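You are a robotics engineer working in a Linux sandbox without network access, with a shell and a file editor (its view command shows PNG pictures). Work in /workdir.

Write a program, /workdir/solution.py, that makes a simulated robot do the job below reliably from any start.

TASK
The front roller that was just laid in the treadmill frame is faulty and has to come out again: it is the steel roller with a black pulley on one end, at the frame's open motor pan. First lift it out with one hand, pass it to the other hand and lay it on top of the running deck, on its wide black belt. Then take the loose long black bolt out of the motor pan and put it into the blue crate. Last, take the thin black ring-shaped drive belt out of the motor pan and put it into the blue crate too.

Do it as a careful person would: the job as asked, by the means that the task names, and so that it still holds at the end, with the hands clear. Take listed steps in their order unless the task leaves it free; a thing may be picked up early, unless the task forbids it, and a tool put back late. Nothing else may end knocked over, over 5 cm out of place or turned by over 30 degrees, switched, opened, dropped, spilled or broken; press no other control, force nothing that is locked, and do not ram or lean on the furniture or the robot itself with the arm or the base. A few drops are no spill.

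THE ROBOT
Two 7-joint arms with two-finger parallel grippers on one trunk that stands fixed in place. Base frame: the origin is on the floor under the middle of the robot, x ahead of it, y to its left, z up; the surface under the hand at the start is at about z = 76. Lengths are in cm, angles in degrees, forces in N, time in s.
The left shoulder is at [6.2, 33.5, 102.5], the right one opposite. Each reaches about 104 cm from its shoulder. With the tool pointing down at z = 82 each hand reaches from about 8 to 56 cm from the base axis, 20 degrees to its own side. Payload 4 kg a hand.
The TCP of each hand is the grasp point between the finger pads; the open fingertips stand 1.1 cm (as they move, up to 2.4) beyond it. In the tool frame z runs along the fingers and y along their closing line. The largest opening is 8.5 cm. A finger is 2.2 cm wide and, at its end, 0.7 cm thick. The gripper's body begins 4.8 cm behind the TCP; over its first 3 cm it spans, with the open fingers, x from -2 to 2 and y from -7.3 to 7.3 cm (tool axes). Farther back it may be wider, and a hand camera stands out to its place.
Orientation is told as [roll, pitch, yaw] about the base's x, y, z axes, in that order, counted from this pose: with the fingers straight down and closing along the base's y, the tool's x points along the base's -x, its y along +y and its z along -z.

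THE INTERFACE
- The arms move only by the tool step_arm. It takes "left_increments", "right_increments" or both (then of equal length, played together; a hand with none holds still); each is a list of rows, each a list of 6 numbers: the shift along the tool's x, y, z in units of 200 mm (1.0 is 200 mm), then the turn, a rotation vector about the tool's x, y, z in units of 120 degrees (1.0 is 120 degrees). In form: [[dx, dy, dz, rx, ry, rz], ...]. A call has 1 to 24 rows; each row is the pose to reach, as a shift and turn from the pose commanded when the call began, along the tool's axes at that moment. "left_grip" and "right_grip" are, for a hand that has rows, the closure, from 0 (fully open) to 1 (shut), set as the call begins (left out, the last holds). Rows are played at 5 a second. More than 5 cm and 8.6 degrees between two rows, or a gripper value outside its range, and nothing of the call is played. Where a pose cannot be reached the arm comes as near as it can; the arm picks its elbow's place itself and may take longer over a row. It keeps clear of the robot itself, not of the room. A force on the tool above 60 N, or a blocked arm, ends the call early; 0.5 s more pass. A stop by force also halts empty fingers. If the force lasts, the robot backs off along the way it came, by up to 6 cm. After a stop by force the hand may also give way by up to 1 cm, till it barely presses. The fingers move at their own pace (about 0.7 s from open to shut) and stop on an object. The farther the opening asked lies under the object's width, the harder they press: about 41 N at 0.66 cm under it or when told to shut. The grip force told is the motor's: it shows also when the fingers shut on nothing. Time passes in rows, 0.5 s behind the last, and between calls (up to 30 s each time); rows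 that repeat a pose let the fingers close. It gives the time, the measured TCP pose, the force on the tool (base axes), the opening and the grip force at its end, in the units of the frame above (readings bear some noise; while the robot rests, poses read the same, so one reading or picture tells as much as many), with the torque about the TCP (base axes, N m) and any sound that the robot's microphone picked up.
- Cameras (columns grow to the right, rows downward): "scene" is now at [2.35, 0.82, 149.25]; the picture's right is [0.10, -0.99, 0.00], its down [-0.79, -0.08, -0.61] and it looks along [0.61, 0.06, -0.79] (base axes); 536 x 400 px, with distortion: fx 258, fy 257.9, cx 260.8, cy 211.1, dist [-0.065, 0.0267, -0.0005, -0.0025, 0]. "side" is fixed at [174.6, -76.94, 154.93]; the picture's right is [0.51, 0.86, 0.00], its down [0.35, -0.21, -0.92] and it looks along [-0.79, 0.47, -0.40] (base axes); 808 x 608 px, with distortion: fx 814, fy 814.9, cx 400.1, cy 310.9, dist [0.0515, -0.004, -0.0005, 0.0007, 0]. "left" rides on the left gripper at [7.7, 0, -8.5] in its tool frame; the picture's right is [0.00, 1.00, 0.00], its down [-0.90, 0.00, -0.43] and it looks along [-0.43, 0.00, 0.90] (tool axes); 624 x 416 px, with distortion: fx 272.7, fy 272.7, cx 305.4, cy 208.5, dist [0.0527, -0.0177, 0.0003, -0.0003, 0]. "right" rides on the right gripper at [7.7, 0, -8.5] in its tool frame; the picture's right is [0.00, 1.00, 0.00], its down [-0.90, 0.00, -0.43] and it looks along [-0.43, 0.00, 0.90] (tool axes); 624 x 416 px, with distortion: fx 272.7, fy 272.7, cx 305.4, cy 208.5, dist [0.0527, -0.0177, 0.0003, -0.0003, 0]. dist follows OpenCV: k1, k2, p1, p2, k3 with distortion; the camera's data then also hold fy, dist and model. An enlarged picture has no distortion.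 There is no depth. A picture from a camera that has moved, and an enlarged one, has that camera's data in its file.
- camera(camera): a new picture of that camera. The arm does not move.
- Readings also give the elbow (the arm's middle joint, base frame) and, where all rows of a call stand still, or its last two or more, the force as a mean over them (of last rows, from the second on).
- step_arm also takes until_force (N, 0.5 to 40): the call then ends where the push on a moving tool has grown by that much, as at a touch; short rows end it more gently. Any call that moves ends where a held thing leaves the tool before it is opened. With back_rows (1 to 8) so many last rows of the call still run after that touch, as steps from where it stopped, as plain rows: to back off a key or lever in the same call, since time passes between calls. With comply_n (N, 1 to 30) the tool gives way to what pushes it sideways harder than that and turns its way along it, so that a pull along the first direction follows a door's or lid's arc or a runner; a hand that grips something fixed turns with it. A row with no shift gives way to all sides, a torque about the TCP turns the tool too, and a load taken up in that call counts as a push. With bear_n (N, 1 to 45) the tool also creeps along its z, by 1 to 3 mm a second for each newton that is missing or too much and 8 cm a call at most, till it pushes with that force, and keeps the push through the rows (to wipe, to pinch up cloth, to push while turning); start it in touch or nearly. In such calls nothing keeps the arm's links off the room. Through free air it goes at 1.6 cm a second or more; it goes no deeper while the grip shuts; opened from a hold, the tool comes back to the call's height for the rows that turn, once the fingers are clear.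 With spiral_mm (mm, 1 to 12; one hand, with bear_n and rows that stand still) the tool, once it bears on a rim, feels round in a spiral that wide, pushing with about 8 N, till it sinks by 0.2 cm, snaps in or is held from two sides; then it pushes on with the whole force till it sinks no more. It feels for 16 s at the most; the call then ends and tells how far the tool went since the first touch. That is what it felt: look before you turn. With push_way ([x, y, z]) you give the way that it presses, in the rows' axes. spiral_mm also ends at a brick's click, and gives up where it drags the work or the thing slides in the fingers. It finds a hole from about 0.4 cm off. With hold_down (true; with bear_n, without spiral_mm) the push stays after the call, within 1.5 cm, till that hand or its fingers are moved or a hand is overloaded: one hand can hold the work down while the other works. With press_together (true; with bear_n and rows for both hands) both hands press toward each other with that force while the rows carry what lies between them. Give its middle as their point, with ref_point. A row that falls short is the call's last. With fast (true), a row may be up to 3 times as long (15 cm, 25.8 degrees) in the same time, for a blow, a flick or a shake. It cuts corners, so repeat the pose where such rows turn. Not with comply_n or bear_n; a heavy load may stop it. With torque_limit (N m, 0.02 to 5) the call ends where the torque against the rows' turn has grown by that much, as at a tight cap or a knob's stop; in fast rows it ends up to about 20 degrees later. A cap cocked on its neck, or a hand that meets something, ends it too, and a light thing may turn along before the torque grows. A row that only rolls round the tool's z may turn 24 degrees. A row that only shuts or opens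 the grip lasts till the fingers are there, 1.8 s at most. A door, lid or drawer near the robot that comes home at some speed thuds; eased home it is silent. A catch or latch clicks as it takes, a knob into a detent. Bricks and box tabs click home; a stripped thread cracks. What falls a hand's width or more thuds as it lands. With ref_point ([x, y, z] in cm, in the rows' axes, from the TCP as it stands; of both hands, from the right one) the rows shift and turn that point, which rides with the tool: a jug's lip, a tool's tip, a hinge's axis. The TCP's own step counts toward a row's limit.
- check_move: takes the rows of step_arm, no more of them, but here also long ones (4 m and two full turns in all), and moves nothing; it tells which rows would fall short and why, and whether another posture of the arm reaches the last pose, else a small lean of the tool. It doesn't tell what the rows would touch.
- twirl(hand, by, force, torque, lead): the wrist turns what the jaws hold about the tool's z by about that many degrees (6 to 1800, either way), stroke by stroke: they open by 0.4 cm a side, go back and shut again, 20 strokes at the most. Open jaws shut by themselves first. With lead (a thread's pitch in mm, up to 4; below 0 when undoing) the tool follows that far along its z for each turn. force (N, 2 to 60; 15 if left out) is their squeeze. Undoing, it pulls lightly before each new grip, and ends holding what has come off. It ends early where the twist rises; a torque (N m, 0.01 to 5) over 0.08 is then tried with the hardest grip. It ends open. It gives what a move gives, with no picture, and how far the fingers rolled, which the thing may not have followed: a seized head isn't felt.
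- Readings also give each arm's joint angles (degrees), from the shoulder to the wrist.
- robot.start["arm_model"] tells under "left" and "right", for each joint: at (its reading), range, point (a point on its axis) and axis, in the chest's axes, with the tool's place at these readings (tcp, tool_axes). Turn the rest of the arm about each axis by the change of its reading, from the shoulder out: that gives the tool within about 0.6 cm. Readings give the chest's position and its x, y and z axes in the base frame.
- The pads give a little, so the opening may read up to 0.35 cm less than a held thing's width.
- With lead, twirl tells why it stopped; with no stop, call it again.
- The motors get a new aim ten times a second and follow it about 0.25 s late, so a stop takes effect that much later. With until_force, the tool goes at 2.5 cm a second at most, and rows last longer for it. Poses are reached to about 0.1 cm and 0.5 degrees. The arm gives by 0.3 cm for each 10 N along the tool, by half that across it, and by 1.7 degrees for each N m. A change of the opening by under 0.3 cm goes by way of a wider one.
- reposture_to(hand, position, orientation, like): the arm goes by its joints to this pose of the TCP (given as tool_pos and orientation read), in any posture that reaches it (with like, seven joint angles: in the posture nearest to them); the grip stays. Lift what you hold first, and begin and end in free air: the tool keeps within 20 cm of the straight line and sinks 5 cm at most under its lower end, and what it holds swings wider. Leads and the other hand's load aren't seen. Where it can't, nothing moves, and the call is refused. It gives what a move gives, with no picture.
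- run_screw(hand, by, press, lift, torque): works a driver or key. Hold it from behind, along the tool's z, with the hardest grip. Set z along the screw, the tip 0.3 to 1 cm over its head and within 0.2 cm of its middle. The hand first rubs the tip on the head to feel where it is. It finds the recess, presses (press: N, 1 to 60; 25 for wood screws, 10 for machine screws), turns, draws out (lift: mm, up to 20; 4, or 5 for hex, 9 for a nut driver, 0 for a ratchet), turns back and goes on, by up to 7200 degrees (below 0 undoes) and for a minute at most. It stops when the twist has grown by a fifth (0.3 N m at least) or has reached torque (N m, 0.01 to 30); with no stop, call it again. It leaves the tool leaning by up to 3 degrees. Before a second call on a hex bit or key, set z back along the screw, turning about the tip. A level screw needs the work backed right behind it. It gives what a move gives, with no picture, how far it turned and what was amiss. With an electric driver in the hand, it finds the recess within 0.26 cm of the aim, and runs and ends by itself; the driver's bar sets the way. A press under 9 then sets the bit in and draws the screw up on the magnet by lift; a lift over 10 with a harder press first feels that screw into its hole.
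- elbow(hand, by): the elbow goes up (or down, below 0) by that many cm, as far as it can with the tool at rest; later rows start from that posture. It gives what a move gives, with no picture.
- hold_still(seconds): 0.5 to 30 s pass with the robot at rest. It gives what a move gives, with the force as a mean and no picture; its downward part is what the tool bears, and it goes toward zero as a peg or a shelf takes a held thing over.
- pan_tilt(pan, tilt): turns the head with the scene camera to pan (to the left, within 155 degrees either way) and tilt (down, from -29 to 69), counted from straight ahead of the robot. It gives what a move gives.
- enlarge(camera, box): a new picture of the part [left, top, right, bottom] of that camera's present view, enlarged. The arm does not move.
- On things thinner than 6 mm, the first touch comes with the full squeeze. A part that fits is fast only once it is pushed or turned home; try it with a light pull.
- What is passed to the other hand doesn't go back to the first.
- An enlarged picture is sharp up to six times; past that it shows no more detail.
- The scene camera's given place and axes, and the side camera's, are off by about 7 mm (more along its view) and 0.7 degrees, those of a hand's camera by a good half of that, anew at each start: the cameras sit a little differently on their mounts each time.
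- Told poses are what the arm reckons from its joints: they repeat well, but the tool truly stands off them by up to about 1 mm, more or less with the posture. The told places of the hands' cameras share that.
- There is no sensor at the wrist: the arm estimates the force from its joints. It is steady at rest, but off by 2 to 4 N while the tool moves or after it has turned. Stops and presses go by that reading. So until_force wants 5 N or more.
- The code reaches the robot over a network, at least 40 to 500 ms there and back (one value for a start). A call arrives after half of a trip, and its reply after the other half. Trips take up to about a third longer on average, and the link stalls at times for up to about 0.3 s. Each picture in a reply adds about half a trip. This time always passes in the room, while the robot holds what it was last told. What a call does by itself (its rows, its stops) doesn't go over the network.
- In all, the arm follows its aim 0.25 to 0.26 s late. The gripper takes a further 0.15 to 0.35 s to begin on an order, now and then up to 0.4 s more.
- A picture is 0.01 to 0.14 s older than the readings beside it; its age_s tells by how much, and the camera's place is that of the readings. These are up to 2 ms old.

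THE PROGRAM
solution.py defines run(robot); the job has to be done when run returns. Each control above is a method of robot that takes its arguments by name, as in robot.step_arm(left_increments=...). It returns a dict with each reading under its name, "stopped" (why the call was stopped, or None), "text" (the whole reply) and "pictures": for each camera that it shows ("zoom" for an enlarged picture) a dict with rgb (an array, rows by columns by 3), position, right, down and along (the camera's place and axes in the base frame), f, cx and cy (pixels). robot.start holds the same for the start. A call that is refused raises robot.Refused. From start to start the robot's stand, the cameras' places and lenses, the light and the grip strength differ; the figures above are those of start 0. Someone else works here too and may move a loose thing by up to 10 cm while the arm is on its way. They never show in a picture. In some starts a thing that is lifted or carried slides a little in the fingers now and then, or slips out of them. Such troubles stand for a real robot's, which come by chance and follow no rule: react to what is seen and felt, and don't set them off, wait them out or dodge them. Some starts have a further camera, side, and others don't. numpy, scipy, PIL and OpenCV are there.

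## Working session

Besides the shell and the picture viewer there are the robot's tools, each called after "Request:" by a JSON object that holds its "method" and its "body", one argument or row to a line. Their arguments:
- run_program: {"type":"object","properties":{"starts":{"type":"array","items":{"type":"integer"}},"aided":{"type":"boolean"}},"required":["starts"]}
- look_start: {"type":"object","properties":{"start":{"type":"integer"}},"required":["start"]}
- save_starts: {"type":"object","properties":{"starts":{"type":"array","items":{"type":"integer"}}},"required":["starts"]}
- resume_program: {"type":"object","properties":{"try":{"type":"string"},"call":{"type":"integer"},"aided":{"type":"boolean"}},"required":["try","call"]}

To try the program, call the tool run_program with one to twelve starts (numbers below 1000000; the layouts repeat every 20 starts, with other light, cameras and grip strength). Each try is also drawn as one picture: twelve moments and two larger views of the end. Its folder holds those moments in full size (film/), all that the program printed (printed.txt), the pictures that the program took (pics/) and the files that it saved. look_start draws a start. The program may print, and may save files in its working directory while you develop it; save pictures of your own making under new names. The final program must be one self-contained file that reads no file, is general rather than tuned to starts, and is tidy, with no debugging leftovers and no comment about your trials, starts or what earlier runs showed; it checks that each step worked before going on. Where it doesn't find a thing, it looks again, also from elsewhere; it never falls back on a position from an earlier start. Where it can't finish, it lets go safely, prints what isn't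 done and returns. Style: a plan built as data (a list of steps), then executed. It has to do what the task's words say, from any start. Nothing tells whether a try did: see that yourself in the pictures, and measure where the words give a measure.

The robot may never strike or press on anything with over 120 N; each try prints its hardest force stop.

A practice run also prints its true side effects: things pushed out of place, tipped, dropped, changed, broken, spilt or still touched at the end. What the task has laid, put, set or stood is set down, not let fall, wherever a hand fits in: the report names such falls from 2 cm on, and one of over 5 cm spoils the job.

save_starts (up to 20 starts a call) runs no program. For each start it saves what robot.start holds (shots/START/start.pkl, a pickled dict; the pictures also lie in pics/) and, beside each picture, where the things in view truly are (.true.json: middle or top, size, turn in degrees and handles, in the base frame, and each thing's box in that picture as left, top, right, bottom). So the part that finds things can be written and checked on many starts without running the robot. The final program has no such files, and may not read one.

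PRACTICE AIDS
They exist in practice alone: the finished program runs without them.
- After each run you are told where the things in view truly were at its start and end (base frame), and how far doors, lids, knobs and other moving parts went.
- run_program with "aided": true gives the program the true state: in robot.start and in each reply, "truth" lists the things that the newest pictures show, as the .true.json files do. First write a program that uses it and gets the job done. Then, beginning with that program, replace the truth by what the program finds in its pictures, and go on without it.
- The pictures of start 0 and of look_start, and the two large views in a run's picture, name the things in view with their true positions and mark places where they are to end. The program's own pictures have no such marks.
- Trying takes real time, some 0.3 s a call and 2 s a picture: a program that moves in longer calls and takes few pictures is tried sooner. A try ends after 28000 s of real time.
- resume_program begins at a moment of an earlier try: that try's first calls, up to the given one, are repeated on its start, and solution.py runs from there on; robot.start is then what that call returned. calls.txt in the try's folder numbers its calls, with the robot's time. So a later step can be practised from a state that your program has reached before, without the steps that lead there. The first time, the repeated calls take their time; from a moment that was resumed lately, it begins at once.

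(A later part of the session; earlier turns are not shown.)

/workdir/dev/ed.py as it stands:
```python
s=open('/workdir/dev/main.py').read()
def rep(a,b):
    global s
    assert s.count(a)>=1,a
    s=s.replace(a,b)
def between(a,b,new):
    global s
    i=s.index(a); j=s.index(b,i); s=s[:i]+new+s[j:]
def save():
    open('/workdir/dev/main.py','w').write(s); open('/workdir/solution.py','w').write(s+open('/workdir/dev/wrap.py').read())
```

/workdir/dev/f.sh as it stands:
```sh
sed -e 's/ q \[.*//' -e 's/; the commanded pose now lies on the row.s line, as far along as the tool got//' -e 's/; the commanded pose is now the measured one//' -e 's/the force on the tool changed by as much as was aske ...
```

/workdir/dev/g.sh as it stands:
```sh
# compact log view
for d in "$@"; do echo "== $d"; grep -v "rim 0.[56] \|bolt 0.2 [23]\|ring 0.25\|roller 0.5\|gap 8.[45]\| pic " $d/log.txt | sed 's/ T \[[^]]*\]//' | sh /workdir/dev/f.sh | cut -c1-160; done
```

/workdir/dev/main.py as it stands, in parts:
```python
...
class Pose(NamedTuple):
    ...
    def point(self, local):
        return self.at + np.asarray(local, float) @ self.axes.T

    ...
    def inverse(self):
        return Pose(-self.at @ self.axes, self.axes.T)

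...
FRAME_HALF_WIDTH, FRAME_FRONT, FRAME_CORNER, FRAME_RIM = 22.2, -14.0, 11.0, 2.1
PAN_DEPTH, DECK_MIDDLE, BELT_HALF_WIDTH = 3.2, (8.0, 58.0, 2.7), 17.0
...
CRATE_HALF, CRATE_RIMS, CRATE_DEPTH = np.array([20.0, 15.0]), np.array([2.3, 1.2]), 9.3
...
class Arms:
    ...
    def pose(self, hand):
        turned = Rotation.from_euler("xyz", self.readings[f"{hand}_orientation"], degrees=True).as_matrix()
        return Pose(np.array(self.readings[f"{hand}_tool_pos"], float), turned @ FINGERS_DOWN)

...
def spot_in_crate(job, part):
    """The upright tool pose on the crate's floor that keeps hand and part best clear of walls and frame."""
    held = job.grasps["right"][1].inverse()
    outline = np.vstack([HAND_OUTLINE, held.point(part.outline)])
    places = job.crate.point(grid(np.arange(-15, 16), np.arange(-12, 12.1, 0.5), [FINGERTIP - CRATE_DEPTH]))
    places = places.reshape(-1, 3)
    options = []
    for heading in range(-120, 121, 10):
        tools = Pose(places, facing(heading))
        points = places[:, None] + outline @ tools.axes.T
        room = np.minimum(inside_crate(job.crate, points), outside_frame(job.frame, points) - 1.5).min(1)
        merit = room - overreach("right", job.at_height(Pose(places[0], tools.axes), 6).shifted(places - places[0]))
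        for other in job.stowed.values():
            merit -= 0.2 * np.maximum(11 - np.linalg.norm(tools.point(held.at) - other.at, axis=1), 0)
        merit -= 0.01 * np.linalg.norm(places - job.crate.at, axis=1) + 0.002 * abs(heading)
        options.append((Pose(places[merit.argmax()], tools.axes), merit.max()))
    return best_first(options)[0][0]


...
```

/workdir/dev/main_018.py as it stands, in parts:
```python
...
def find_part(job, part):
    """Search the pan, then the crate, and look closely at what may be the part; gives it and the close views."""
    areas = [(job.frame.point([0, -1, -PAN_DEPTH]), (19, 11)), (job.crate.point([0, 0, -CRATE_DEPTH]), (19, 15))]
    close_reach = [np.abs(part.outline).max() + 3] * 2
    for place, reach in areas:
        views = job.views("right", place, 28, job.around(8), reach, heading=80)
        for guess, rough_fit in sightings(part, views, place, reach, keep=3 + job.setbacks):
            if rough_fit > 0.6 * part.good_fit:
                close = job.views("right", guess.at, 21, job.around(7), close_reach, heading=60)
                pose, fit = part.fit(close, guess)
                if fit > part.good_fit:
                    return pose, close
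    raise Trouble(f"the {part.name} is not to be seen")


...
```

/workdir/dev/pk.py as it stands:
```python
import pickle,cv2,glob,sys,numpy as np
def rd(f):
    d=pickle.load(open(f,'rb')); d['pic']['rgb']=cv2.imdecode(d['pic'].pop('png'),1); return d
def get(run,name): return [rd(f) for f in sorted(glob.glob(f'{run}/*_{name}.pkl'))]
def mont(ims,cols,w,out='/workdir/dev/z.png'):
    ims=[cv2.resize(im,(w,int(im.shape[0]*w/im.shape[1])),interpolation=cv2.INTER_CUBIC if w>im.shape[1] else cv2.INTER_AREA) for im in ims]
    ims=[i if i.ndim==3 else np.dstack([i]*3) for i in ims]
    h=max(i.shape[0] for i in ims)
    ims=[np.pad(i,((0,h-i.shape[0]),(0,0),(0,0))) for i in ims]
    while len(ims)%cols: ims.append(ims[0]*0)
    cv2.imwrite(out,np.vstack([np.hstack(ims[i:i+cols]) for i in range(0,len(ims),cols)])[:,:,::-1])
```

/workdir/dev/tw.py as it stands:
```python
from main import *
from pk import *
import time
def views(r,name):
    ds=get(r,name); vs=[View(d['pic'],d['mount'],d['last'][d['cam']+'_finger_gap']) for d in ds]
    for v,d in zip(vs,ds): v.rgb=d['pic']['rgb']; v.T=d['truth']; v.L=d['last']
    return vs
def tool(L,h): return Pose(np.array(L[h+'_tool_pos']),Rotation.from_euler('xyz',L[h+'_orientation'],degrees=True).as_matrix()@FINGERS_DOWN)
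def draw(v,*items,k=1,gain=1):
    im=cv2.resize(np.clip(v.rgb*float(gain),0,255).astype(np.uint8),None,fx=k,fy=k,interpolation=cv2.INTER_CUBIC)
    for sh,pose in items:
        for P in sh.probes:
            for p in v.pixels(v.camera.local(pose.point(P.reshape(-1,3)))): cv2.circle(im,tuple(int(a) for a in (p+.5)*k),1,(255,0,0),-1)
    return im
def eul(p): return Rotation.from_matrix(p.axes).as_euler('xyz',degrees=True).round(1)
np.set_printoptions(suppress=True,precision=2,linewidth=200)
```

Request:
{"method": "run_program", "body": {
  "starts": [1,0,2,10],
  "aided": true
}}

```text
start 1: the program ran to its end; ended at 419 s after 215 calls; force stops 0; side effects: roller bolt was dropped, not set down; roller bolt was let fall 6 cm into its place; picture: runs/020_start1/film.png
truly, at the start (base frame, cm): front roller middle [63.4, -27.7, 90.9], turned -92.0 degrees; running deck middle [73.3, 30.0, 91.2], turned -85.0 degrees; roller bolt middle [53.5, -35.1, 87.3], turned 0.0 degrees; blue parts crate middle [54.8, -52.2, 80.9], turned -90.0 degrees; drive belt middle [63.3, -36.0, 88.5], turned -90.0 degrees; treadmill base frame middle [62.2, 18.5, 87.9], turned -90.0 degrees; treadmill plug middle [49.0, -2.1, 79.4], turned -145.0 degrees; black hex key middle [53.2, -1.2, 76.2], turned 28.0 degrees; black hex key middle [53.3, 7.6, 76.2], turned -96.0 degrees; black hex key middle [49.7, 4.9, 76.2], turned -112.0 degrees; loose motor cable middle [52.7, -24.4, 87.7]; black hex key middle [54.3, 10.6, 76.2], turned 82.0 degrees; motor pan screw middle [45.6, -29.8, 88.0], turned -90.0 degrees; motor pan screw middle [45.4, -24.5, 88.0], turned -90.0 degrees; black hex key middle [50.2, 12.1, 76.2], turned 81.0 degrees; black hex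 key middle [44.2, 7.7, 76.2], turned 90.0 degrees
truly, at the end (base frame, cm): front roller middle [68.8, 26.1, 95.2], turned 2.0 degrees; running deck middle [73.3, 30.0, 91.2], turned -85.0 degrees; roller bolt middle [50.9, -39.7, 87.4], turned -90.0 degrees; blue parts crate middle [54.8, -52.2, 80.9], turned -90.0 degrees; drive belt middle [63.4, -36.2, 88.5], turned -90.0 degrees; red mains switch middle [55.9, -44.9, 88.7], turned to -12.0 degrees (shut -12.0, open 12.0); motor pan screw middle [45.6, -29.8, 88.0], turned -90.0 degrees; loose motor cable middle [52.7, -24.4, 87.7]; motor pan screw middle [45.4, -24.5, 88.0], turned -90.0 degrees; near transport wheel middle [38.3, -25.5, 85.3], turned to -0.0 degrees (shut 0.0, open 360.0); mains cord middle [33.5, -27.3, 80.5]; running belt middle [70.0, 30.2, 91.1], its own corners [[49.1, 78.4, 91.6], [61.1, -20.3, 89.7], [92.9, -17.8, 89.7], [81.1, 82.5, 91.8]], 100% lying open; treadmill base frame middle [62.2, 18.5, 87.9], turned -90.0 degrees; grey rag middle [32.8, -16.2, 79.0], its own corners [[29.0, -11.0, 79.0], [29.7, -21.2, 79.3], [36.5, -20.9, 78.6], [36.3, -11.4, 78.7]], 83% lying open; blue cordless driver bit middle [34.4, -11.3, 80.8], turned to -0.0 degrees (shut 0.0, open 360.0); wooden shim middle [28.6, -15.2, 79.8], turned -86.0 degrees
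truly, parts that move: near transport wheel turns from 0 (shut) to 360 (open) degrees: 0 at the start, 0 to 0 on the way, -0 at the end; blue cordless driver bit turns from 0 (shut) to 360 (open) degrees: -0 at the start, -0 to -0 on the way, -0 at the end; red mains switch turns from -12 (shut) to 12 (open) degrees: -12 at the start, -12 to -12 on the way, -12 at the end; far transport wheel turns from 0 (shut) to 360 (open) degrees: 0 at the start, 0 to 0 on the way, -0 at the end; green cordless driver bit turns from 0 (shut) to 360 (open) degrees: -0 at the start, -0 to -0 on the way, -0 at the end; green cordless driver direction switch slides from -4 (shut) to 4 (open) mm: 4 at the start, 4 to 4 on the way, 4 at the end
FAULT stow_part-bolt right [51.71, -40.97, 95.59]
Could not set the bolt down in the crate: the right hand fell short of its aim: the held thing left the tool
Could not take the bolt out of the motor pan: the bolt does not come up with the fingers
Could not take the bolt out of the motor pan: the bolt does not come up with the fingers
Could not take the bolt out of the motor pan: the bolt does not come up with the fingers
Could not take the bolt out of the motor pan: the bolt does not come up with the fingers
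Could not take the bolt out of the motor pan: the bolt does not come up with the fingers
Could not take the bolt out of the motor pan: the bolt does not come up with the fingers
Not done: take the bolt out of the motor pan; set the bolt down in the crate; see the bolt in the crate; find the crate for the drive belt; take the drive belt out of the motor pan; set the drive belt down in the crate; see the drive belt in the crate; take the hands clear.
t 419.1 pics 67 cpu 58

start 0: the program ran to its end; ended at 342 s after 152 calls; force stops 0; side effects: none; picture: runs/020_start0/film.png
truly, at the start (base frame, cm): front roller middle [58.4, -22.7, 90.9], turned -92.0 degrees; running deck middle [68.3, 35.0, 91.2], turned -85.0 degrees; roller bolt middle [48.5, -30.1, 87.3], turned 0.0 degrees; blue parts crate middle [49.8, -47.2, 80.9], turned -90.0 degrees; drive belt middle [58.3, -31.0, 88.5], turned -90.0 degrees; red mains switch middle [50.9, -39.9, 88.7], turned to -12.0 degrees (shut -12.0, open 12.0); treadmill base frame middle [57.2, 23.5, 87.9], turned -90.0 degrees; motor pan screw middle [40.6, -24.8, 88.0], turned -90.0 degrees; loose motor cable middle [47.7, -19.4, 87.7]; treadmill plug middle [44.0, 2.9, 79.4], turned -145.0 degrees; motor pan screw middle [40.4, -19.5, 88.0], turned -90.0 degrees; black hex key middle [48.2, 3.8, 76.2], turned 28.0 degrees; black hex key middle [48.3, 12.6, 76.2], turned -96.0 degrees; black hex key middle [44.7, 9.9, 76.2], turned -112.0 degrees; black hex key middle [49.3, 15.6, 76.2], turned 82.0 degrees; running belt middle [65.0, 35.0, 91.1], its own corners [[44.1, 83.4, 91.6], [56.1, -15.3, 89.2], [87.9, -12.9, 89.2], [76.1, 87.5, 91.8]], 100% lying open
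truly, at the end (base frame, cm): front roller middle [69.5, 31.0, 95.3], turned 8.0 degrees; running deck middle [68.3, 35.0, 91.2], turned -85.0 degrees; roller bolt middle [42.7, -50.8, 76.9], turned -74.0 degrees; blue parts crate middle [49.8, -47.2, 80.9], turned -90.0 degrees; drive belt middle [53.6, -53.2, 76.8], turned -80.0 degrees; running belt middle [65.0, 35.2, 91.1], its own corners [[44.1, 83.4, 91.6], [56.1, -15.3, 89.6], [87.9, -12.9, 89.7], [76.1, 87.5, 91.8]], 100% lying open; red mains switch middle [50.9, -39.9, 88.7], turned to -12.0 degrees (shut -12.0, open 12.0); treadmill base frame middle [57.2, 23.5, 87.9], turned -90.0 degrees; loose motor cable middle [47.7, -19.4, 87.7]; motor pan screw middle [40.6, -24.8, 88.0], turned -90.0 degrees; motor pan screw middle [40.4, -19.5, 88.0], turned -90.0 degrees; motor pan screw middle [74.4, -24.8, 88.0], turned -90.0 degrees; motor pan screw middle [74.6, -19.5, 88.0], turned -90.0 degrees
truly, parts that move: red mains switch turns from -12 (shut) to 12 (open) degrees: -12 at the start, -12 to -12 on the way, -12 at the end; near transport wheel turns from 0 (shut) to 360 (open) degrees: 0 at the start, 0 to 0 on the way, -0 at the end; far transport wheel turns from 0 (shut) to 360 (open) degrees: 0 at the start, 0 to 0 on the way, -0 at the end; green cordless driver bit turns from 0 (shut) to 360 (open) degrees: -0 at the start, -0 to -0 on the way, -0 at the end; blue cordless driver bit turns from 0 (shut) to 360 (open) degrees: -0 at the start, -0 to -0 on the way, -0 at the end; green cordless driver direction switch slides from -4 (shut) to 4 (open) mm: 4 at the start, 4 to 4 on the way, 4 at the end
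FAULT stow_part-bolt right [47.1, -35.1, 95.73]
Could not set the bolt down in the crate: the right hand fell short of its aim: the held thing left the tool
Done: the roller lies on the running belt; the bolt and the drive belt are in the crate.
t 341.9 pics 47 cpu 42

start 2: the program ran to its end; ended at 447 s after 201 calls; force stops 0; side effects: none; picture: runs/020_start2/film.png
truly, at the start (base frame, cm): front roller middle [58.4, -27.7, 90.9], turned -92.0 degrees; running deck middle [68.3, 30.0, 91.2], turned -85.0 degrees; roller bolt middle [48.5, -35.1, 87.3], turned 0.0 degrees; blue parts crate middle [49.8, -52.2, 80.9], turned -90.0 degrees; drive belt middle [58.3, -36.0, 88.5], turned -90.0 degrees; treadmill base frame middle [57.2, 18.5, 87.9], turned -90.0 degrees; treadmill plug middle [44.0, -2.1, 79.4], turned -145.0 degrees; black hex key middle [48.2, -1.2, 76.2], turned 28.0 degrees; motor pan screw middle [40.6, -29.8, 88.0], turned -90.0 degrees; black hex key middle [48.3, 7.6, 76.2], turned -96.0 degrees; loose motor cable middle [47.7, -24.4, 87.7]; black hex key middle [49.3, 10.6, 76.2], turned 82.0 degrees; black hex key middle [44.7, 4.9, 76.2], turned -112.0 degrees; red mains switch middle [50.9, -44.9, 88.7], turned to -12.0 degrees (shut -12.0, open 12.0); black hex key middle [45.2, 12.1, 76.2], turned 81.0 degrees; running belt middle [65.0, 30.0, 91.1], its own corners [[44.1, 78.4, 91.6], [56.1, -20.3, 89.2], [87.9, -17.9, 89.2], [76.1, 82.5, 91.8]], 100% lying open
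truly, at the end (base frame, cm): front roller middle [68.8, 25.7, 95.2], turned 7.0 degrees; running deck middle [68.3, 30.0, 91.2], turned -85.0 degrees; roller bolt middle [42.7, -55.5, 76.9], turned 90.0 degrees; blue parts crate middle [49.8, -52.2, 80.9], turned -90.0 degrees; drive belt middle [53.9, -58.0, 76.8], turned -72.0 degrees; running belt middle [65.0, 30.1, 91.1], its own corners [[44.1, 78.4, 91.6], [56.1, -20.3, 89.4], [87.9, -17.9, 89.4], [76.1, 82.5, 91.8]], 100% lying open; loose motor cable middle [47.7, -24.4, 87.7]; motor pan screw middle [40.6, -29.8, 88.0], turned -90.0 degrees; motor pan screw middle [40.4, -24.5, 88.0], turned -90.0 degrees; red mains switch middle [50.9, -44.9, 88.7], turned to -12.0 degrees (shut -12.0, open 12.0); treadmill base frame middle [57.2, 18.5, 87.9], turned -90.0 degrees; motor pan screw middle [74.4, -29.8, 88.0], turned -90.0 degrees; motor pan screw middle [74.6, -24.5, 88.0], turned -90.0 degrees
truly, parts that move: red mains switch turns from -12 (shut) to 12 (open) degrees: -12 at the start, -12 to -12 on the way, -12 at the end; near transport wheel turns from 0 (shut) to 360 (open) degrees: 0 at the start, 0 to 0 on the way, -0 at the end; far transport wheel turns from 0 (shut) to 360 (open) degrees: 0 at the start, 0 to 0 on the way, -0 at the end; green cordless driver bit turns from 0 (shut) to 360 (open) degrees: -0 at the start, -0 to -0 on the way, -0 at the end; blue cordless driver bit turns from 0 (shut) to 360 (open) degrees: -0 at the start, -0 to -0 on the way, -0 at the end; green cordless driver direction switch slides from -4 (shut) to 4 (open) mm: 4 at the start, 4 to 4 on the way, 4 at the end; green cordless driver trigger slides from 0 (shut) to 7 (open) mm: -0 at the start, -0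 to -0 on the way, -0 at the end
FAULT stow_part-bolt right [47.6, -38.94, 95.81]
Could not set the bolt down in the crate: the right hand fell short of its aim: the held thing left the tool
Could not take the bolt out of the motor pan: the bolt does not come up with the fingers
Done: the roller lies on the running belt; the bolt and the drive belt are in the crate.
t 446.8 pics 69 cpu 60

start 10: the program ran to its end; ended at 819 s after 472 calls; force stops 0; side effects: roller bolt was dropped, not set down; roller bolt was let fall 5 cm into its place; picture: runs/020_start10/film.png
truly, at the start (base frame, cm): front roller middle [63.4, -12.7, 90.9], turned -92.0 degrees; running deck middle [73.3, 45.0, 91.2], turned -85.0 degrees; roller bolt middle [53.5, -20.0, 87.3], turned 0.0 degrees; blue parts crate middle [54.8, -37.2, 80.9], turned -90.0 degrees; drive belt middle [63.3, -21.0, 88.5], turned -90.0 degrees; motor pan screw middle [45.6, -14.8, 88.0], turned -90.0 degrees; motor pan screw middle [45.4, -9.5, 88.0], turned -90.0 degrees; near transport wheel middle [38.3, -10.5, 85.3], turned to 0.0 degrees (shut 0.0, open 360.0); loose motor cable middle [52.7, -9.3, 87.7]; red mains switch middle [55.9, -29.8, 88.7], turned to -12.0 degrees (shut -12.0, open 12.0); blue cordless driver direction switch middle [31.0, 10.1, 82.6], slid to 0.4 (shut -0.4, open 0.4); treadmill plug middle [49.0, 12.9, 79.4], turned -145.0 degrees; blue cordless driver middle [28.9, 10.3, 83.0], turned -87.0 degrees; blue cordless driver bit middle [34.4, 3.7, 80.8], turned to -0.0 degrees (shut 0.0, open 360.0); blue cordless driver trigger middle [29.5, 8.5, 82.8], slid to -0.0 (shut 0.0, open 0.7); treadmill base frame middle [62.2, 33.5, 87.9], turned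 -90.0 degrees
truly, at the end (base frame, cm): front roller middle [67.8, 30.2, 95.2], turned 1.0 degrees; running deck middle [73.3, 45.0, 91.2], turned -85.0 degrees; roller bolt middle [47.8, -24.1, 87.4], turned -115.0 degrees; blue parts crate middle [54.8, -37.2, 80.9], turned -90.0 degrees; drive belt middle [63.3, -21.0, 88.5], turned -90.0 degrees; red mains switch middle [55.9, -29.8, 88.7], turned to -12.0 degrees (shut -12.0, open 12.0); motor pan screw middle [79.4, -14.8, 88.0], turned -90.0 degrees; motor pan screw middle [45.6, -14.8, 88.0], turned -90.0 degrees; loose motor cable middle [52.7, -9.3, 87.7]; motor pan screw middle [79.6, -9.5, 88.0], turned -90.0 degrees; empty plastic tub middle [74.0, -58.0, 79.0], turned 0.0 degrees; treadmill base frame middle [62.2, 33.5, 87.9], turned -90.0 degrees; motor pan screw middle [45.4, -9.5, 88.0], turned -90.0 degrees; running belt middle [70.0, 45.1, 91.1], its own corners [[49.1, 93.4, 91.6], [61.1, -5.3, 89.6], [92.9, -2.9, 89.6], [81.0, 97.5, 91.8]], 100% lying open; rear roller middle [61.0, -65.1, 78.1], turned -90.0 degrees; far transport wheel middle [86.7, -10.5, 85.3], turned to -0.0 degrees (shut 0.0, open 360.0)
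truly, parts that move: near transport wheel turns from 0 (shut) to 360 (open) degrees: 0 at the start, 0 to 0 on the way, -0 at the end; red mains switch turns from -12 (shut) to 12 (open) degrees: -12 at the start, -12 to -12 on the way, -12 at the end; blue cordless driver direction switch slides from -4 (shut) to 4 (open) mm: 4 at the start, 4 to 4 on the way, 4 at the end; blue cordless driver bit turns from 0 (shut) to 360 (open) degrees: -0 at the start, -0 to -0 on the way, -0 at the end; blue cordless driver trigger slides from 0 (shut) to 7 (open) mm: -0 at the start, -0 to -0 on the way, -0 at the end; far transport wheel turns from 0 (shut) to 360 (open) degrees: 0 at the start, 0 to 0 on the way, -0 at the end; green cordless driver bit turns from 0 (shut) to 360 (open) degrees: -0 at the start, -0 to -0 on the way, -0 at the end; green cordless driver direction switch slides from -4 (shut) to 4 (open) mm: 4 at the start, 4 to 4 on the way, 4 at the end
FAULT stow_part-bolt right [50.85, -27.43, 95.79]
Could not set the bolt down in the crate: the right hand fell short of its aim: the held thing left the tool
Could not take the bolt out of the motor pan: the bolt is not to be seen
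Could not take the bolt out of the motor pan: the bolt is not to be seen
Could not take the bolt out of the motor pan: the bolt is not to be seen
Could not take the bolt out of the motor pan: the bolt is not to be seen
Could not take the bolt out of the motor pan: the bolt is not to be seen
Could not take the bolt out of the motor pan: the bolt is not to be seen
Not done: take the bolt out of the motor pan; set the bolt down in the crate; see the bolt in the crate; find the crate for the drive belt; take the drive belt out of the motor pan; set the drive belt down in the crate; see the drive belt in the crate; take the hands clear.
t 818.9 pics 205 cpu 151
```

```bash
cd /workdir && for s in 1 2; do sh dev/g.sh runs/020_start$s | sed -n '/FAULT/,$p' | grep -v "fit bolt 0.12\|fit rim\|STEP\|Could" | cut -c1-130 | awk 'NR>6' | grep -v "104\.\|gap [34]\.\|gap 2.0\|gap 1.9" | head -26; echo; done; sh dev/g.sh runs/020_start10 | sed -n '/FAULT/,$p' | grep "fit bolt 0.12 3 \[ 4[678]\.[0-9]* *-2[345]" | head; cd dev; python3 - <<'EOF'
from tw import *
vs=views('../runs/020_start1','take_part-bolt')
v5=views('../runs/020_start10','take_part-bolt')
mont([np.clip(v.rgb*1.6,0,255).astype(np.uint8) for v in (vs[13],vs[27],v5[7],v5[8],v5[9],v5[10])],3,520)
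EOF
```

```text
      TRUE roller bolt [50.9, -39.7, 87.4] -90.0 86 [86.5, 88.3]
  #97 196.0 r [50.79, -39.77, 96.73] [0.0, 0.0, -179.1] F [0.2, 0.6, -1.1] gap 2.56 0.0
    fit bolt 0.2 1 [ 50.53 -39.79  87.04] [-0.  -0.5  0.1] d [-0.14 -0.03  0.  ] 0.69
  #99 200.3 r [50.74, -39.78, 92.28] [0.1, -0.1, -179.1] F [-0.2, -0.8, 2.2] gap 2.59 0.1
  #100 201.5 r [50.74, -39.78, 92.28] [0.1, -0.1, -179.1] F [0.8, -0.3, 0.6] gap 0.0 32.5
  #118 232.9 r [49.11, -39.78, 96.77] [0.2, 0.1, -179.0] F [0.6, 1.0, 0.1] gap 2.59 0.1
    fit bolt 0.2 1 [ 50.54 -39.77  87.18] [-0.  -0.2 -1.8] d [-0.09 -0.01  0.  ] 0.7
  #120 237.2 r [49.14, -39.63, 92.3] [0.2, 0.0, -179.5] F [-0.1, 0.2, 1.3] gap 2.59 0.1
  #121 238.5 r [49.16, -39.76, 92.28] [-0.3, 0.0, -179.5] F [-0.4, -0.9, 0.3] gap 0.0 31.9
  #139 270.1 r [51.52, -39.79, 96.65] [0.1, -0.1, -178.9] F [-1.1, -0.6, 0.1] gap 2.59 0.1
    fit bolt 0.2 1 [ 50.81 -39.79  87.11] [-0.  -2.5 -0.4] d [ 0.18 -0.04  0.  ] 0.67
  #141 275.0 r [51.61, -39.52, 90.73] [-0.1, 0.0, -179.1] F [1.0, 2.6, -1.4] gap 2.56 0.1
  #142 276.2 r [51.56, -39.72, 90.79] [-0.1, 0.0, -179.2] F [1.2, -0.2, 0.0] gap 0.0 32.1
  #160 313.7 r [49.11, -40.07, 97.68] [-5.3, 1.9, 125.9] F [0.9, -0.7, 0.4] gap 8.03 0.0
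  #161 316.5 r [50.51, -39.22, 96.8] [-0.4, -0.1, 90.6] F [0.4, -1.2, 1.6] gap 8.03 0.0
    fit bolt 0.2 1 [ 50.77 -39.75  87.05] [-0.1  0.3  1.3] d [0.15 0.03 0.  ] 0.89
  #163 321.1 r [50.64, -39.23, 91.7] [0.3, 0.0, 90.7] F [0.0, 0.6, 1.5] gap 8.03 0.5
  #164 322.7 r [50.63, -39.31, 91.71] [0.1, -0.1, 90.7] F [-0.4, 0.4, -2.0] gap 0.0 28.2
  #183 360.3 r [49.12, -39.72, 96.68] [0.1, -0.1, -179.5] F [0.8, 0.1, -1.1] gap 2.59 0.1
    fit bolt 0.2 1 [ 50.52 -39.79  87.14] [-0.  -0.3 -2.1] d [-0.1  -0.03  0.  ] 0.72
  #185 364.4 r [49.16, -39.65, 92.29] [0.1, -0.1, -179.5] F [-0.3, 1.3, -0.1] gap 2.59 0.0
  #186 365.6 r [49.06, -39.77, 92.31] [0.1, -0.1, -180.0] F [-0.5, 1.5, -1.6] gap 0.0 31.9
  #204 401.8 r [51.5, -39.64, 96.74] [-0.1, 0.2, -178.8] F [0.1, 1.1, -0.6] gap 2.63 0.0
    fit bolt 0.2 1 [ 50.84 -39.79  87.03] [ 0.  -1.9 -1.2] d [ 0.18 -0.02  0.  ] 0.69
  #206 406.6 r [51.59, -39.54, 91.11] [-0.2, -0.2, -179.0] F [-0.2, 2.7, 1.0] gap 2.59 0.1
  #207 407.9 r [51.57, -39.77, 91.13] [0.2, -0.2, -179.4] F [0.0, -0.3, -0.2] gap 0.0 31.4

      TRUE roller bolt [45.0, -37.3, 88.1] 57.0 102 [86.8, 89.3]
  #129 279.5 r [45.59, -36.59, 96.85] [0.1, 0.3, -124.1] F [-1.0, -0.4, -2.3] gap 2.65 0.1
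    fit bolt 0.2 1 [ 45.1  -37.36  87.92] [ 0.4 13.  54.5] d [ 0.01  0.06 -0.  ] 0.88
  #131 285.3 r [45.67, -36.75, 90.48] [0.1, 0.2, -124.6] F [0.1, 1.0, 1.8] gap 2.65 0.0
  #132 287.2 r [45.79, -36.74, 90.79] [0.1, 0.1, -124.6] F [0.0, 1.1, 2.8] gap 0.0 20.3
      TRUE roller bolt [45.0, -37.3, 88.1] 131.0 101 [86.7, 89.5]
  #150 319.0 r [45.34, -36.9, 96.83] [-0.3, 0.1, -123.6] F [-0.2, -0.1, 0.3] gap 2.6 0.0
    fit bolt 0.2 1 [ 45.11 -37.31  87.96] [ 0.  11.7 56.2] d [0.03 0.01 0.  ] 0.88
  #152 324.8 r [45.35, -36.97, 90.5] [-0.3, 0.1, -123.6] F [-0.8, -1.5, 3.4] gap 2.6 0.0
  #153 326.4 r [45.35, -36.98, 90.51] [-0.3, 0.1, -123.6] F [-0.7, -1.6, 2.5] gap 0.53 25.4
  #154 328.4 r [45.34, -36.96, 91.93] [-0.3, 0.1, -123.6] F [2.2, 0.0, -3.8] gap 0.53 25.2
  #155 329.9 r [45.26, -36.83, 96.61] [-0.3, 0.1, -123.6] F [1.1, 0.1, -1.8] gap 0.53 25.1
  #156 334.4 r [43.2, -55.71, 96.54] [0.2, 0.0, 170.1] F [1.3, 0.6, -1.3] gap 0.53 25.3
      TRUE roller bolt [42.7, -55.6, 94.2] 59.0 101 [92.7, 95.6]
  #158 342.5 r [42.99, -55.64, 80.61] [0.2, 0.0, 170.2] F [-1.4, -0.9, 1.4] gap 0.53 25.7
  #159 344.9 r [43.08, -55.67, 79.56] [0.1, 0.4, 170.1] F [-0.6, 1.0, 4.0] gap 0.0 22.4
  #160 345.9 r [43.08, -55.67, 79.58] [0.1, 0.2, 170.1] F [0.9, 0.1, -0.9] gap 0.0 22.8
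      TRUE roller bolt [42.7, -55.5, 76.9] 90.0 86 [75.8, 77.9]
    fit ring 0.15 3 [ 58.41 -36.07  88.71] [ 3.1 -5.7 81.3] d [0.25 0.04 0.55] 0.55
    fit ring 0.15 3 [ 70.54 -36.05  89.59] [22.2 -1.2 42. ] d [-0.23 -0.29 -0.21] 0.32
    fit ring 0.15 3 [ 45.88 -20.27  86.26] [ 2.3  4.2 64.2] d [ 0.05  0.32 -0.27] 0.23
    fit ring 0.15 3 [ 70.97 -35.39  89.15] [15.4 -3.  60.3] d [-1.13  0.14  0.32] 0.28
    fit ring 0.15 3 [ 71.59 -36.67  89.46] [-2.7  7.5 72.5] d [-0.13 -0.21  0.48] 0.2
    fit ring 0.15 3 [ 58.37 -36.07  88.54] [ 4.6 -3.1 58.6] d [0.14 0.07 0.4 ] 0.57
  #183 400.1 r [53.5, -35.19, 96.88] [0.1, 0.3, -101.3] F [0.2, 0.2, -1.1] gap 2.6 0.0
    fit ring 0.2 1 [ 58.18 -36.37  88.52] [ 4.7 -3.  56.9] d [-0.36  0.01 -0.  ] 0.42
```

View /workdir/dev/z.png

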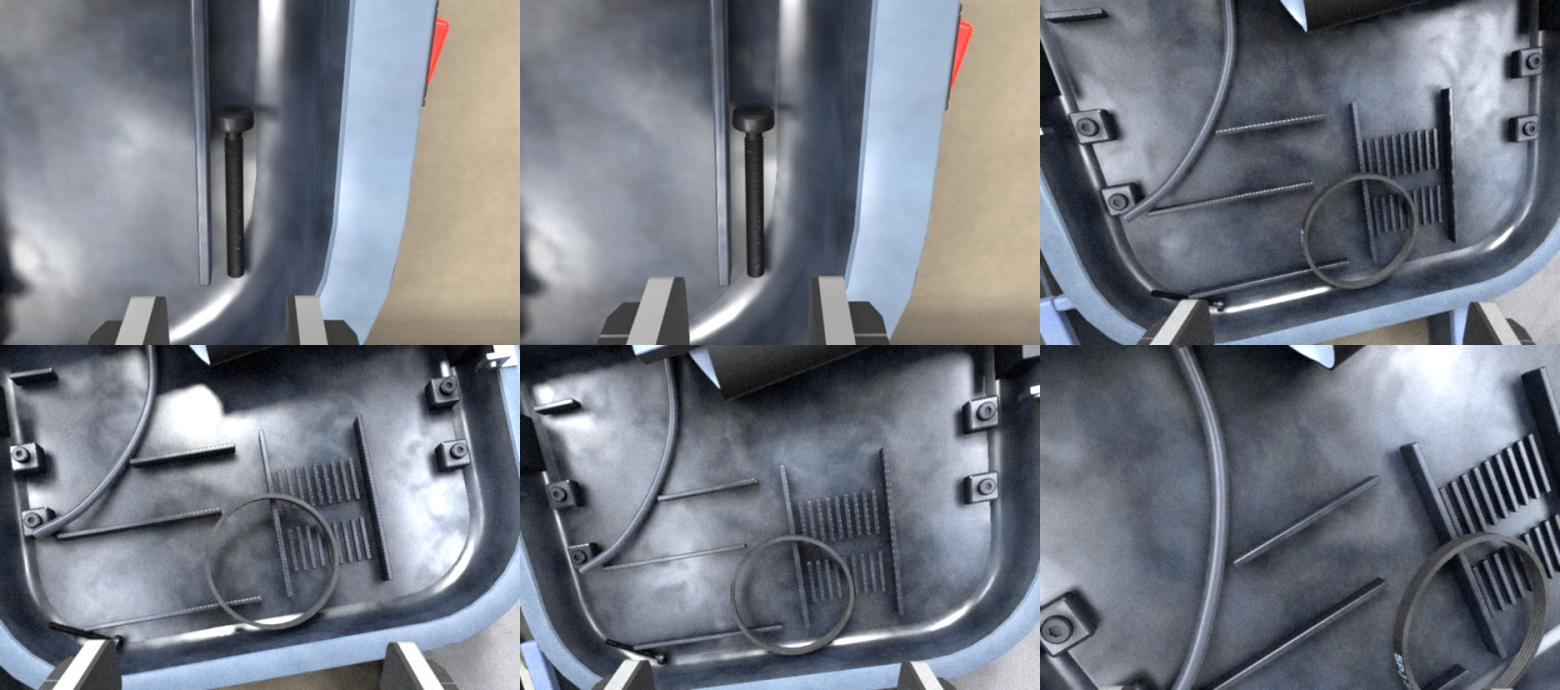

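```bash
cd /workdir/dev && cp main_018.py main.py && python3 - <<'EOF'
from ed import *
rep('''    """Search the pan, then the crate, and look closely at what may be the part; gives it and the close views."""
    areas = [(job.frame.point([0, -1, -PAN_DEPTH]), (19, 11)), (job.crate.point([0, 0, -CRATE_DEPTH]), (19, 15))]
''','''    """Search the pan, its front wall and the crate; gives the part's pose and close views of it."""
    areas = [(job.frame.point([0, -1, -PAN_DEPTH]), (19, 11)),
             (job.frame.point([0, FRAME_FRONT + 3, -PAN_DEPTH]), (17, 6)),
             (job.frame.point([0, FRAME_FRONT + 1, -1]), (17, 8)),
             (job.crate.point([0, 0, -CRATE_DEPTH]), (19, 15))]
''')
rep('''    """The upright tool pose on the crate's floor that keeps hand and part best clear of walls and frame."""
    held = job.grasps["right"][1].inverse()
''','''    """The nearest upright tool pose on the crate's floor that keeps hand and part well clear of walls and frame."""
    now, held = job.arms.pose("right"), job.grasps["right"][1].inverse()
''')
rep('''        merit -= 0.01 * np.linalg.norm(places - job.crate.at, axis=1) + 0.002 * abs(heading)
''','''        merit -= 0.01 * np.linalg.norm(places - now.at, axis=1) + 0.02 * abs(heading - now.heading)
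''')
save()
EOF
python3 mkf.py 1:stow_part-bolt:right:1:0.4 0:stow_part-bolt:right:1:0.3 2:stow_part-bolt:right:1:0.35 10:stow_part-bolt:right:1:0.45
```

```text
(no output)
```

Request:
{"method": "run_program", "body": {
  "starts": [1,0,2,10],
  "aided": true
}}

```text
start 1: the program ran to its end; ended at 334 s after 171 calls; force stops 0; side effects: none; picture: runs/021_start1/film.png
truly, at the start (base frame, cm): front roller middle [63.4, -27.7, 90.9], turned -92.0 degrees; running deck middle [73.3, 30.0, 91.2], turned -85.0 degrees; roller bolt middle [53.5, -35.1, 87.3], turned 0.0 degrees; blue parts crate middle [54.8, -52.2, 80.9], turned -90.0 degrees; drive belt middle [63.3, -36.0, 88.5], turned -90.0 degrees; treadmill base frame middle [62.2, 18.5, 87.9], turned -90.0 degrees; treadmill plug middle [49.0, -2.1, 79.4], turned -145.0 degrees; black hex key middle [53.2, -1.2, 76.2], turned 28.0 degrees; black hex key middle [53.3, 7.6, 76.2], turned -96.0 degrees; black hex key middle [49.7, 4.9, 76.2], turned -112.0 degrees; loose motor cable middle [52.7, -24.4, 87.7]; black hex key middle [54.3, 10.6, 76.2], turned 82.0 degrees; motor pan screw middle [45.6, -29.8, 88.0], turned -90.0 degrees; motor pan screw middle [45.4, -24.5, 88.0], turned -90.0 degrees; black hex key middle [50.2, 12.1, 76.2], turned 81.0 degrees; black hex key middle [44.2, 7.7, 76.2], turned 90.0 degrees
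truly, at the end (base frame, cm): front roller middle [69.2, 25.8, 95.3], turned 4.0 degrees; running deck middle [73.3, 30.0, 91.2], turned -85.0 degrees; roller bolt middle [46.6, -56.7, 76.9], turned -174.0 degrees; blue parts crate middle [54.8, -52.2, 80.9], turned -90.0 degrees; drive belt middle [57.8, -57.7, 76.8], turned -76.0 degrees; motor pan screw middle [45.6, -29.8, 88.0], turned -90.0 degrees; loose motor cable middle [52.7, -24.4, 87.7]; motor pan screw middle [45.4, -24.5, 88.0], turned -90.0 degrees; running belt middle [70.0, 30.2, 91.1], its own corners [[49.1, 78.4, 91.6], [61.1, -20.3, 89.8], [92.9, -17.8, 89.9], [81.1, 82.5, 91.8]], 100% lying open; treadmill base frame middle [62.2, 18.5, 87.9], turned -90.0 degrees; near transport wheel middle [38.3, -25.5, 85.3], turned to -0.0 degrees (shut 0.0, open 360.0)
truly, parts that move: near transport wheel turns from 0 (shut) to 360 (open) degrees: 0 at the start, 0 to 0 on the way, -0 at the end; blue cordless driver bit turns from 0 (shut) to 360 (open) degrees: -0 at the start, -0 to -0 on the way, -0 at the end; red mains switch turns from -12 (shut) to 12 (open) degrees: -12 at the start, -12 to -12 on the way, -12 at the end; far transport wheel turns from 0 (shut) to 360 (open) degrees: 0 at the start, 0 to 0 on the way, -0 at the end; green cordless driver bit turns from 0 (shut) to 360 (open) degrees: -0 at the start, -0 to -0 on the way, -0 at the end; green cordless driver direction switch slides from -4 (shut) to 4 (open) mm: 4 at the start, 4 to 4 on the way, 4 at the end; green cordless driver trigger slides from 0 (shut) to 7 (open) mm: -0 at the start, -0 to -0 on the way, -0 at the end
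FAULT stow_part-bolt right [50.93, -43.09, 95.6]
Could not set the bolt down in the crate: the right hand fell short of its aim: the held thing left the tool
Done: the roller lies on the running belt; the bolt and the drive belt are in the crate.
t 334.1 pics 59 cpu 47

start 0: the program ran to its end; ended at 328 s after 149 calls; force stops 0; side effects: none; picture: runs/021_start0/film.png
truly, at the start (base frame, cm): front roller middle [58.4, -22.7, 90.9], turned -92.0 degrees; running deck middle [68.3, 35.0, 91.2], turned -85.0 degrees; roller bolt middle [48.5, -30.1, 87.3], turned 0.0 degrees; blue parts crate middle [49.8, -47.2, 80.9], turned -90.0 degrees; drive belt middle [58.3, -31.0, 88.5], turned -90.0 degrees; red mains switch middle [50.9, -39.9, 88.7], turned to -12.0 degrees (shut -12.0, open 12.0); treadmill base frame middle [57.2, 23.5, 87.9], turned -90.0 degrees; motor pan screw middle [40.6, -24.8, 88.0], turned -90.0 degrees; loose motor cable middle [47.7, -19.4, 87.7]; treadmill plug middle [44.0, 2.9, 79.4], turned -145.0 degrees; motor pan screw middle [40.4, -19.5, 88.0], turned -90.0 degrees; black hex key middle [48.2, 3.8, 76.2], turned 28.0 degrees; black hex key middle [48.3, 12.6, 76.2], turned -96.0 degrees; black hex key middle [44.7, 9.9, 76.2], turned -112.0 degrees; black hex key middle [49.3, 15.6, 76.2], turned 82.0 degrees; running belt middle [65.0, 35.0, 91.1], its own corners [[44.1, 83.4, 91.6], [56.1, -15.3, 89.2], [87.9, -12.9, 89.2], [76.1, 87.5, 91.8]], 100% lying open
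truly, at the end (base frame, cm): front roller middle [67.5, 30.9, 95.2], turned 1.0 degrees; running deck middle [68.3, 35.0, 91.2], turned -85.0 degrees; roller bolt middle [42.6, -50.5, 76.9], turned -112.0 degrees; blue parts crate middle [49.8, -47.2, 80.9], turned -90.0 degrees; drive belt middle [55.5, -52.9, 76.8], turned -72.0 degrees; running belt middle [65.0, 35.2, 91.1], its own corners [[44.1, 83.4, 91.6], [56.1, -15.3, 89.6], [87.9, -12.8, 89.7], [76.1, 87.5, 91.8]], 100% lying open; red mains switch middle [50.9, -39.9, 88.7], turned to -12.0 degrees (shut -12.0, open 12.0); treadmill base frame middle [57.2, 23.5, 87.9], turned -90.0 degrees; loose motor cable middle [47.7, -19.4, 87.7]; motor pan screw middle [40.6, -24.8, 88.0], turned -90.0 degrees; motor pan screw middle [40.4, -19.5, 88.0], turned -90.0 degrees; motor pan screw middle [74.4, -24.8, 88.0], turned -90.0 degrees; motor pan screw middle [74.6, -19.5, 88.0], turned -90.0 degrees
truly, parts that move: red mains switch turns from -12 (shut) to 12 (open) degrees: -12 at the start, -12 to -12 on the way, -12 at the end; near transport wheel turns from 0 (shut) to 360 (open) degrees: 0 at the start, 0 to 0 on the way, -0 at the end; far transport wheel turns from 0 (shut) to 360 (open) degrees: 0 at the start, 0 to 0 on the way, -0 at the end; green cordless driver bit turns from 0 (shut) to 360 (open) degrees: -0 at the start, -0 to -0 on the way, -0 at the end; blue cordless driver bit turns from 0 (shut) to 360 (open) degrees: -0 at the start, -0 to -0 on the way, -0 at the end; green cordless driver direction switch slides from -4 (shut) to 4 (open) mm: 4 at the start, 4 to 4 on the way, 4 at the end
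FAULT stow_part-bolt right [47.03, -35.09, 95.72]
Could not set the bolt down in the crate: the right hand fell short of its aim: the held thing left the tool
Done: the roller lies on the running belt; the bolt and the drive belt are in the crate.
t 328.2 pics 47 cpu 41

start 2: the program ran to its end; ended at 356 s after 151 calls; force stops 0; side effects: none; picture: runs/021_start2/film.png
truly, at the start (base frame, cm): front roller middle [58.4, -27.7, 90.9], turned -92.0 degrees; running deck middle [68.3, 30.0, 91.2], turned -85.0 degrees; roller bolt middle [48.5, -35.1, 87.3], turned 0.0 degrees; blue parts crate middle [49.8, -52.2, 80.9], turned -90.0 degrees; drive belt middle [58.3, -36.0, 88.5], turned -90.0 degrees; treadmill base frame middle [57.2, 18.5, 87.9], turned -90.0 degrees; treadmill plug middle [44.0, -2.1, 79.4], turned -145.0 degrees; black hex key middle [48.2, -1.2, 76.2], turned 28.0 degrees; motor pan screw middle [40.6, -29.8, 88.0], turned -90.0 degrees; black hex key middle [48.3, 7.6, 76.2], turned -96.0 degrees; loose motor cable middle [47.7, -24.4, 87.7]; black hex key middle [49.3, 10.6, 76.2], turned 82.0 degrees; black hex key middle [44.7, 4.9, 76.2], turned -112.0 degrees; red mains switch middle [50.9, -44.9, 88.7], turned to -12.0 degrees (shut -12.0, open 12.0); black hex key middle [45.2, 12.1, 76.2], turned 81.0 degrees; running belt middle [65.0, 30.0, 91.1], its own corners [[44.1, 78.4, 91.6], [56.1, -20.3, 89.2], [87.9, -17.9, 89.2], [76.1, 82.5, 91.8]], 100% lying open
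truly, at the end (base frame, cm): front roller middle [68.6, 25.8, 95.2], turned 7.0 degrees; running deck middle [68.3, 30.0, 91.2], turned -85.0 degrees; roller bolt middle [41.3, -55.7, 76.9], turned -108.0 degrees; blue parts crate middle [49.8, -52.2, 80.9], turned -90.0 degrees; drive belt middle [61.0, -58.4, 76.8], turned -83.0 degrees; running belt middle [65.0, 30.1, 91.1], its own corners [[44.1, 78.4, 91.6], [56.1, -20.3, 89.5], [87.9, -17.9, 89.5], [76.1, 82.5, 91.8]], 100% lying open; loose motor cable middle [47.7, -24.4, 87.7]; motor pan screw middle [40.6, -29.8, 88.0], turned -90.0 degrees; motor pan screw middle [40.4, -24.5, 88.0], turned -90.0 degrees; red mains switch middle [50.9, -44.9, 88.7], turned to -12.0 degrees (shut -12.0, open 12.0); treadmill base frame middle [57.2, 18.5, 87.9], turned -90.0 degrees; motor pan screw middle [74.4, -29.8, 88.0], turned -90.0 degrees; motor pan screw middle [74.6, -24.5, 88.0], turned -90.0 degrees
truly, parts that move: red mains switch turns from -12 (shut) to 12 (open) degrees: -12 at the start, -12 to -12 on the way, -12 at the end; near transport wheel turns from 0 (shut) to 360 (open) degrees: 0 at the start, 0 to 0 on the way, -0 at the end; far transport wheel turns from 0 (shut) to 360 (open) degrees: 0 at the start, 0 to 0 on the way, -0 at the end; green cordless driver bit turns from 0 (shut) to 360 (open) degrees: -0 at the start, -0 to -0 on the way, -0 at the end; blue cordless driver bit turns from 0 (shut) to 360 (open) degrees: -0 at the start, -0 to -0 on the way, -0 at the end; green cordless driver direction switch slides from -4 (shut) to 4 (open) mm: 4 at the start, 4 to 4 on the way, 4 at the end
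FAULT stow_part-bolt right [47.25, -39.88, 95.85]
Could not set the bolt down in the crate: the right hand fell short of its aim: the held thing left the tool
Done: the roller lies on the running belt; the bolt and the drive belt are in the crate.
t 356.0 pics 47 cpu 42

start 10: the program ran to its end; ended at 335 s after 151 calls; force stops 0; side effects: none; picture: runs/021_start10/film.png
truly, at the start (base frame, cm): front roller middle [63.4, -12.7, 90.9], turned -92.0 degrees; running deck middle [73.3, 45.0, 91.2], turned -85.0 degrees; roller bolt middle [53.5, -20.0, 87.3], turned 0.0 degrees; blue parts crate middle [54.8, -37.2, 80.9], turned -90.0 degrees; drive belt middle [63.3, -21.0, 88.5], turned -90.0 degrees; motor pan screw middle [45.6, -14.8, 88.0], turned -90.0 degrees; motor pan screw middle [45.4, -9.5, 88.0], turned -90.0 degrees; near transport wheel middle [38.3, -10.5, 85.3], turned to 0.0 degrees (shut 0.0, open 360.0); loose motor cable middle [52.7, -9.3, 87.7]; red mains switch middle [55.9, -29.8, 88.7], turned to -12.0 degrees (shut -12.0, open 12.0); blue cordless driver direction switch middle [31.0, 10.1, 82.6], slid to 0.4 (shut -0.4, open 0.4); treadmill plug middle [49.0, 12.9, 79.4], turned -145.0 degrees; blue cordless driver middle [28.9, 10.3, 83.0], turned -87.0 degrees; blue cordless driver bit middle [34.4, 3.7, 80.8], turned to -0.0 degrees (shut 0.0, open 360.0); blue cordless driver trigger middle [29.5, 8.5, 82.8], slid to -0.0 (shut 0.0, open 0.7); treadmill base frame middle [62.2, 33.5, 87.9], turned -90.0 degrees
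truly, at the end (base frame, cm): front roller middle [69.8, 30.5, 95.3], turned 7.0 degrees; running deck middle [73.3, 45.0, 91.2], turned -85.0 degrees; roller bolt middle [46.9, -43.2, 76.9], turned 165.0 degrees; blue parts crate middle [54.8, -37.2, 80.9], turned -90.0 degrees; drive belt middle [66.1, -43.1, 76.8], turned -85.0 degrees; red mains switch middle [55.9, -29.8, 88.7], turned to -12.0 degrees (shut -12.0, open 12.0); treadmill base frame middle [62.2, 33.5, 87.9], turned -90.0 degrees; motor pan screw middle [45.6, -14.8, 88.0], turned -90.0 degrees; running belt middle [70.0, 45.1, 91.1], its own corners [[49.1, 93.4, 91.6], [61.1, -5.3, 89.6], [92.9, -2.9, 89.7], [81.0, 97.5, 91.8]], 100% lying open; loose motor cable middle [52.7, -9.3, 87.7]; motor pan screw middle [45.4, -9.5, 88.0], turned -90.0 degrees
truly, parts that move: near transport wheel turns from 0 (shut) to 360 (open) degrees: 0 at the start, 0 to 0 on the way, -0 at the end; red mains switch turns from -12 (shut) to 12 (open) degrees: -12 at the start, -12 to -12 on the way, -12 at the end; blue cordless driver direction switch slides from -4 (shut) to 4 (open) mm: 4 at the start, 4 to 4 on the way, 4 at the end; blue cordless driver bit turns from 0 (shut) to 360 (open) degrees: -0 at the start, -0 to -0 on the way, -0 at the end; blue cordless driver trigger slides from 0 (shut) to 7 (open) mm: -0 at the start, -0 to -0 on the way, -0 at the end; far transport wheel turns from 0 (shut) to 360 (open) degrees: 0 at the start, 0 to 0 on the way, -0 at the end; green cordless driver bit turns from 0 (shut) to 360 (open) degrees: -0 at the start, -0 to -0 on the way, -0 at the end; green cordless driver direction switch slides from -4 (shut) to 4 (open) mm: 4 at the start, 4 to 4 on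 the way, 4 at the end
FAULT stow_part-bolt right [51.26, -28.01, 95.73]
Could not set the bolt down in the crate: the right hand fell short of its aim: the held thing left the tool
Done: the roller lies on the running belt; the bolt and the drive belt are in the crate.
t 335.3 pics 47 cpu 40
```

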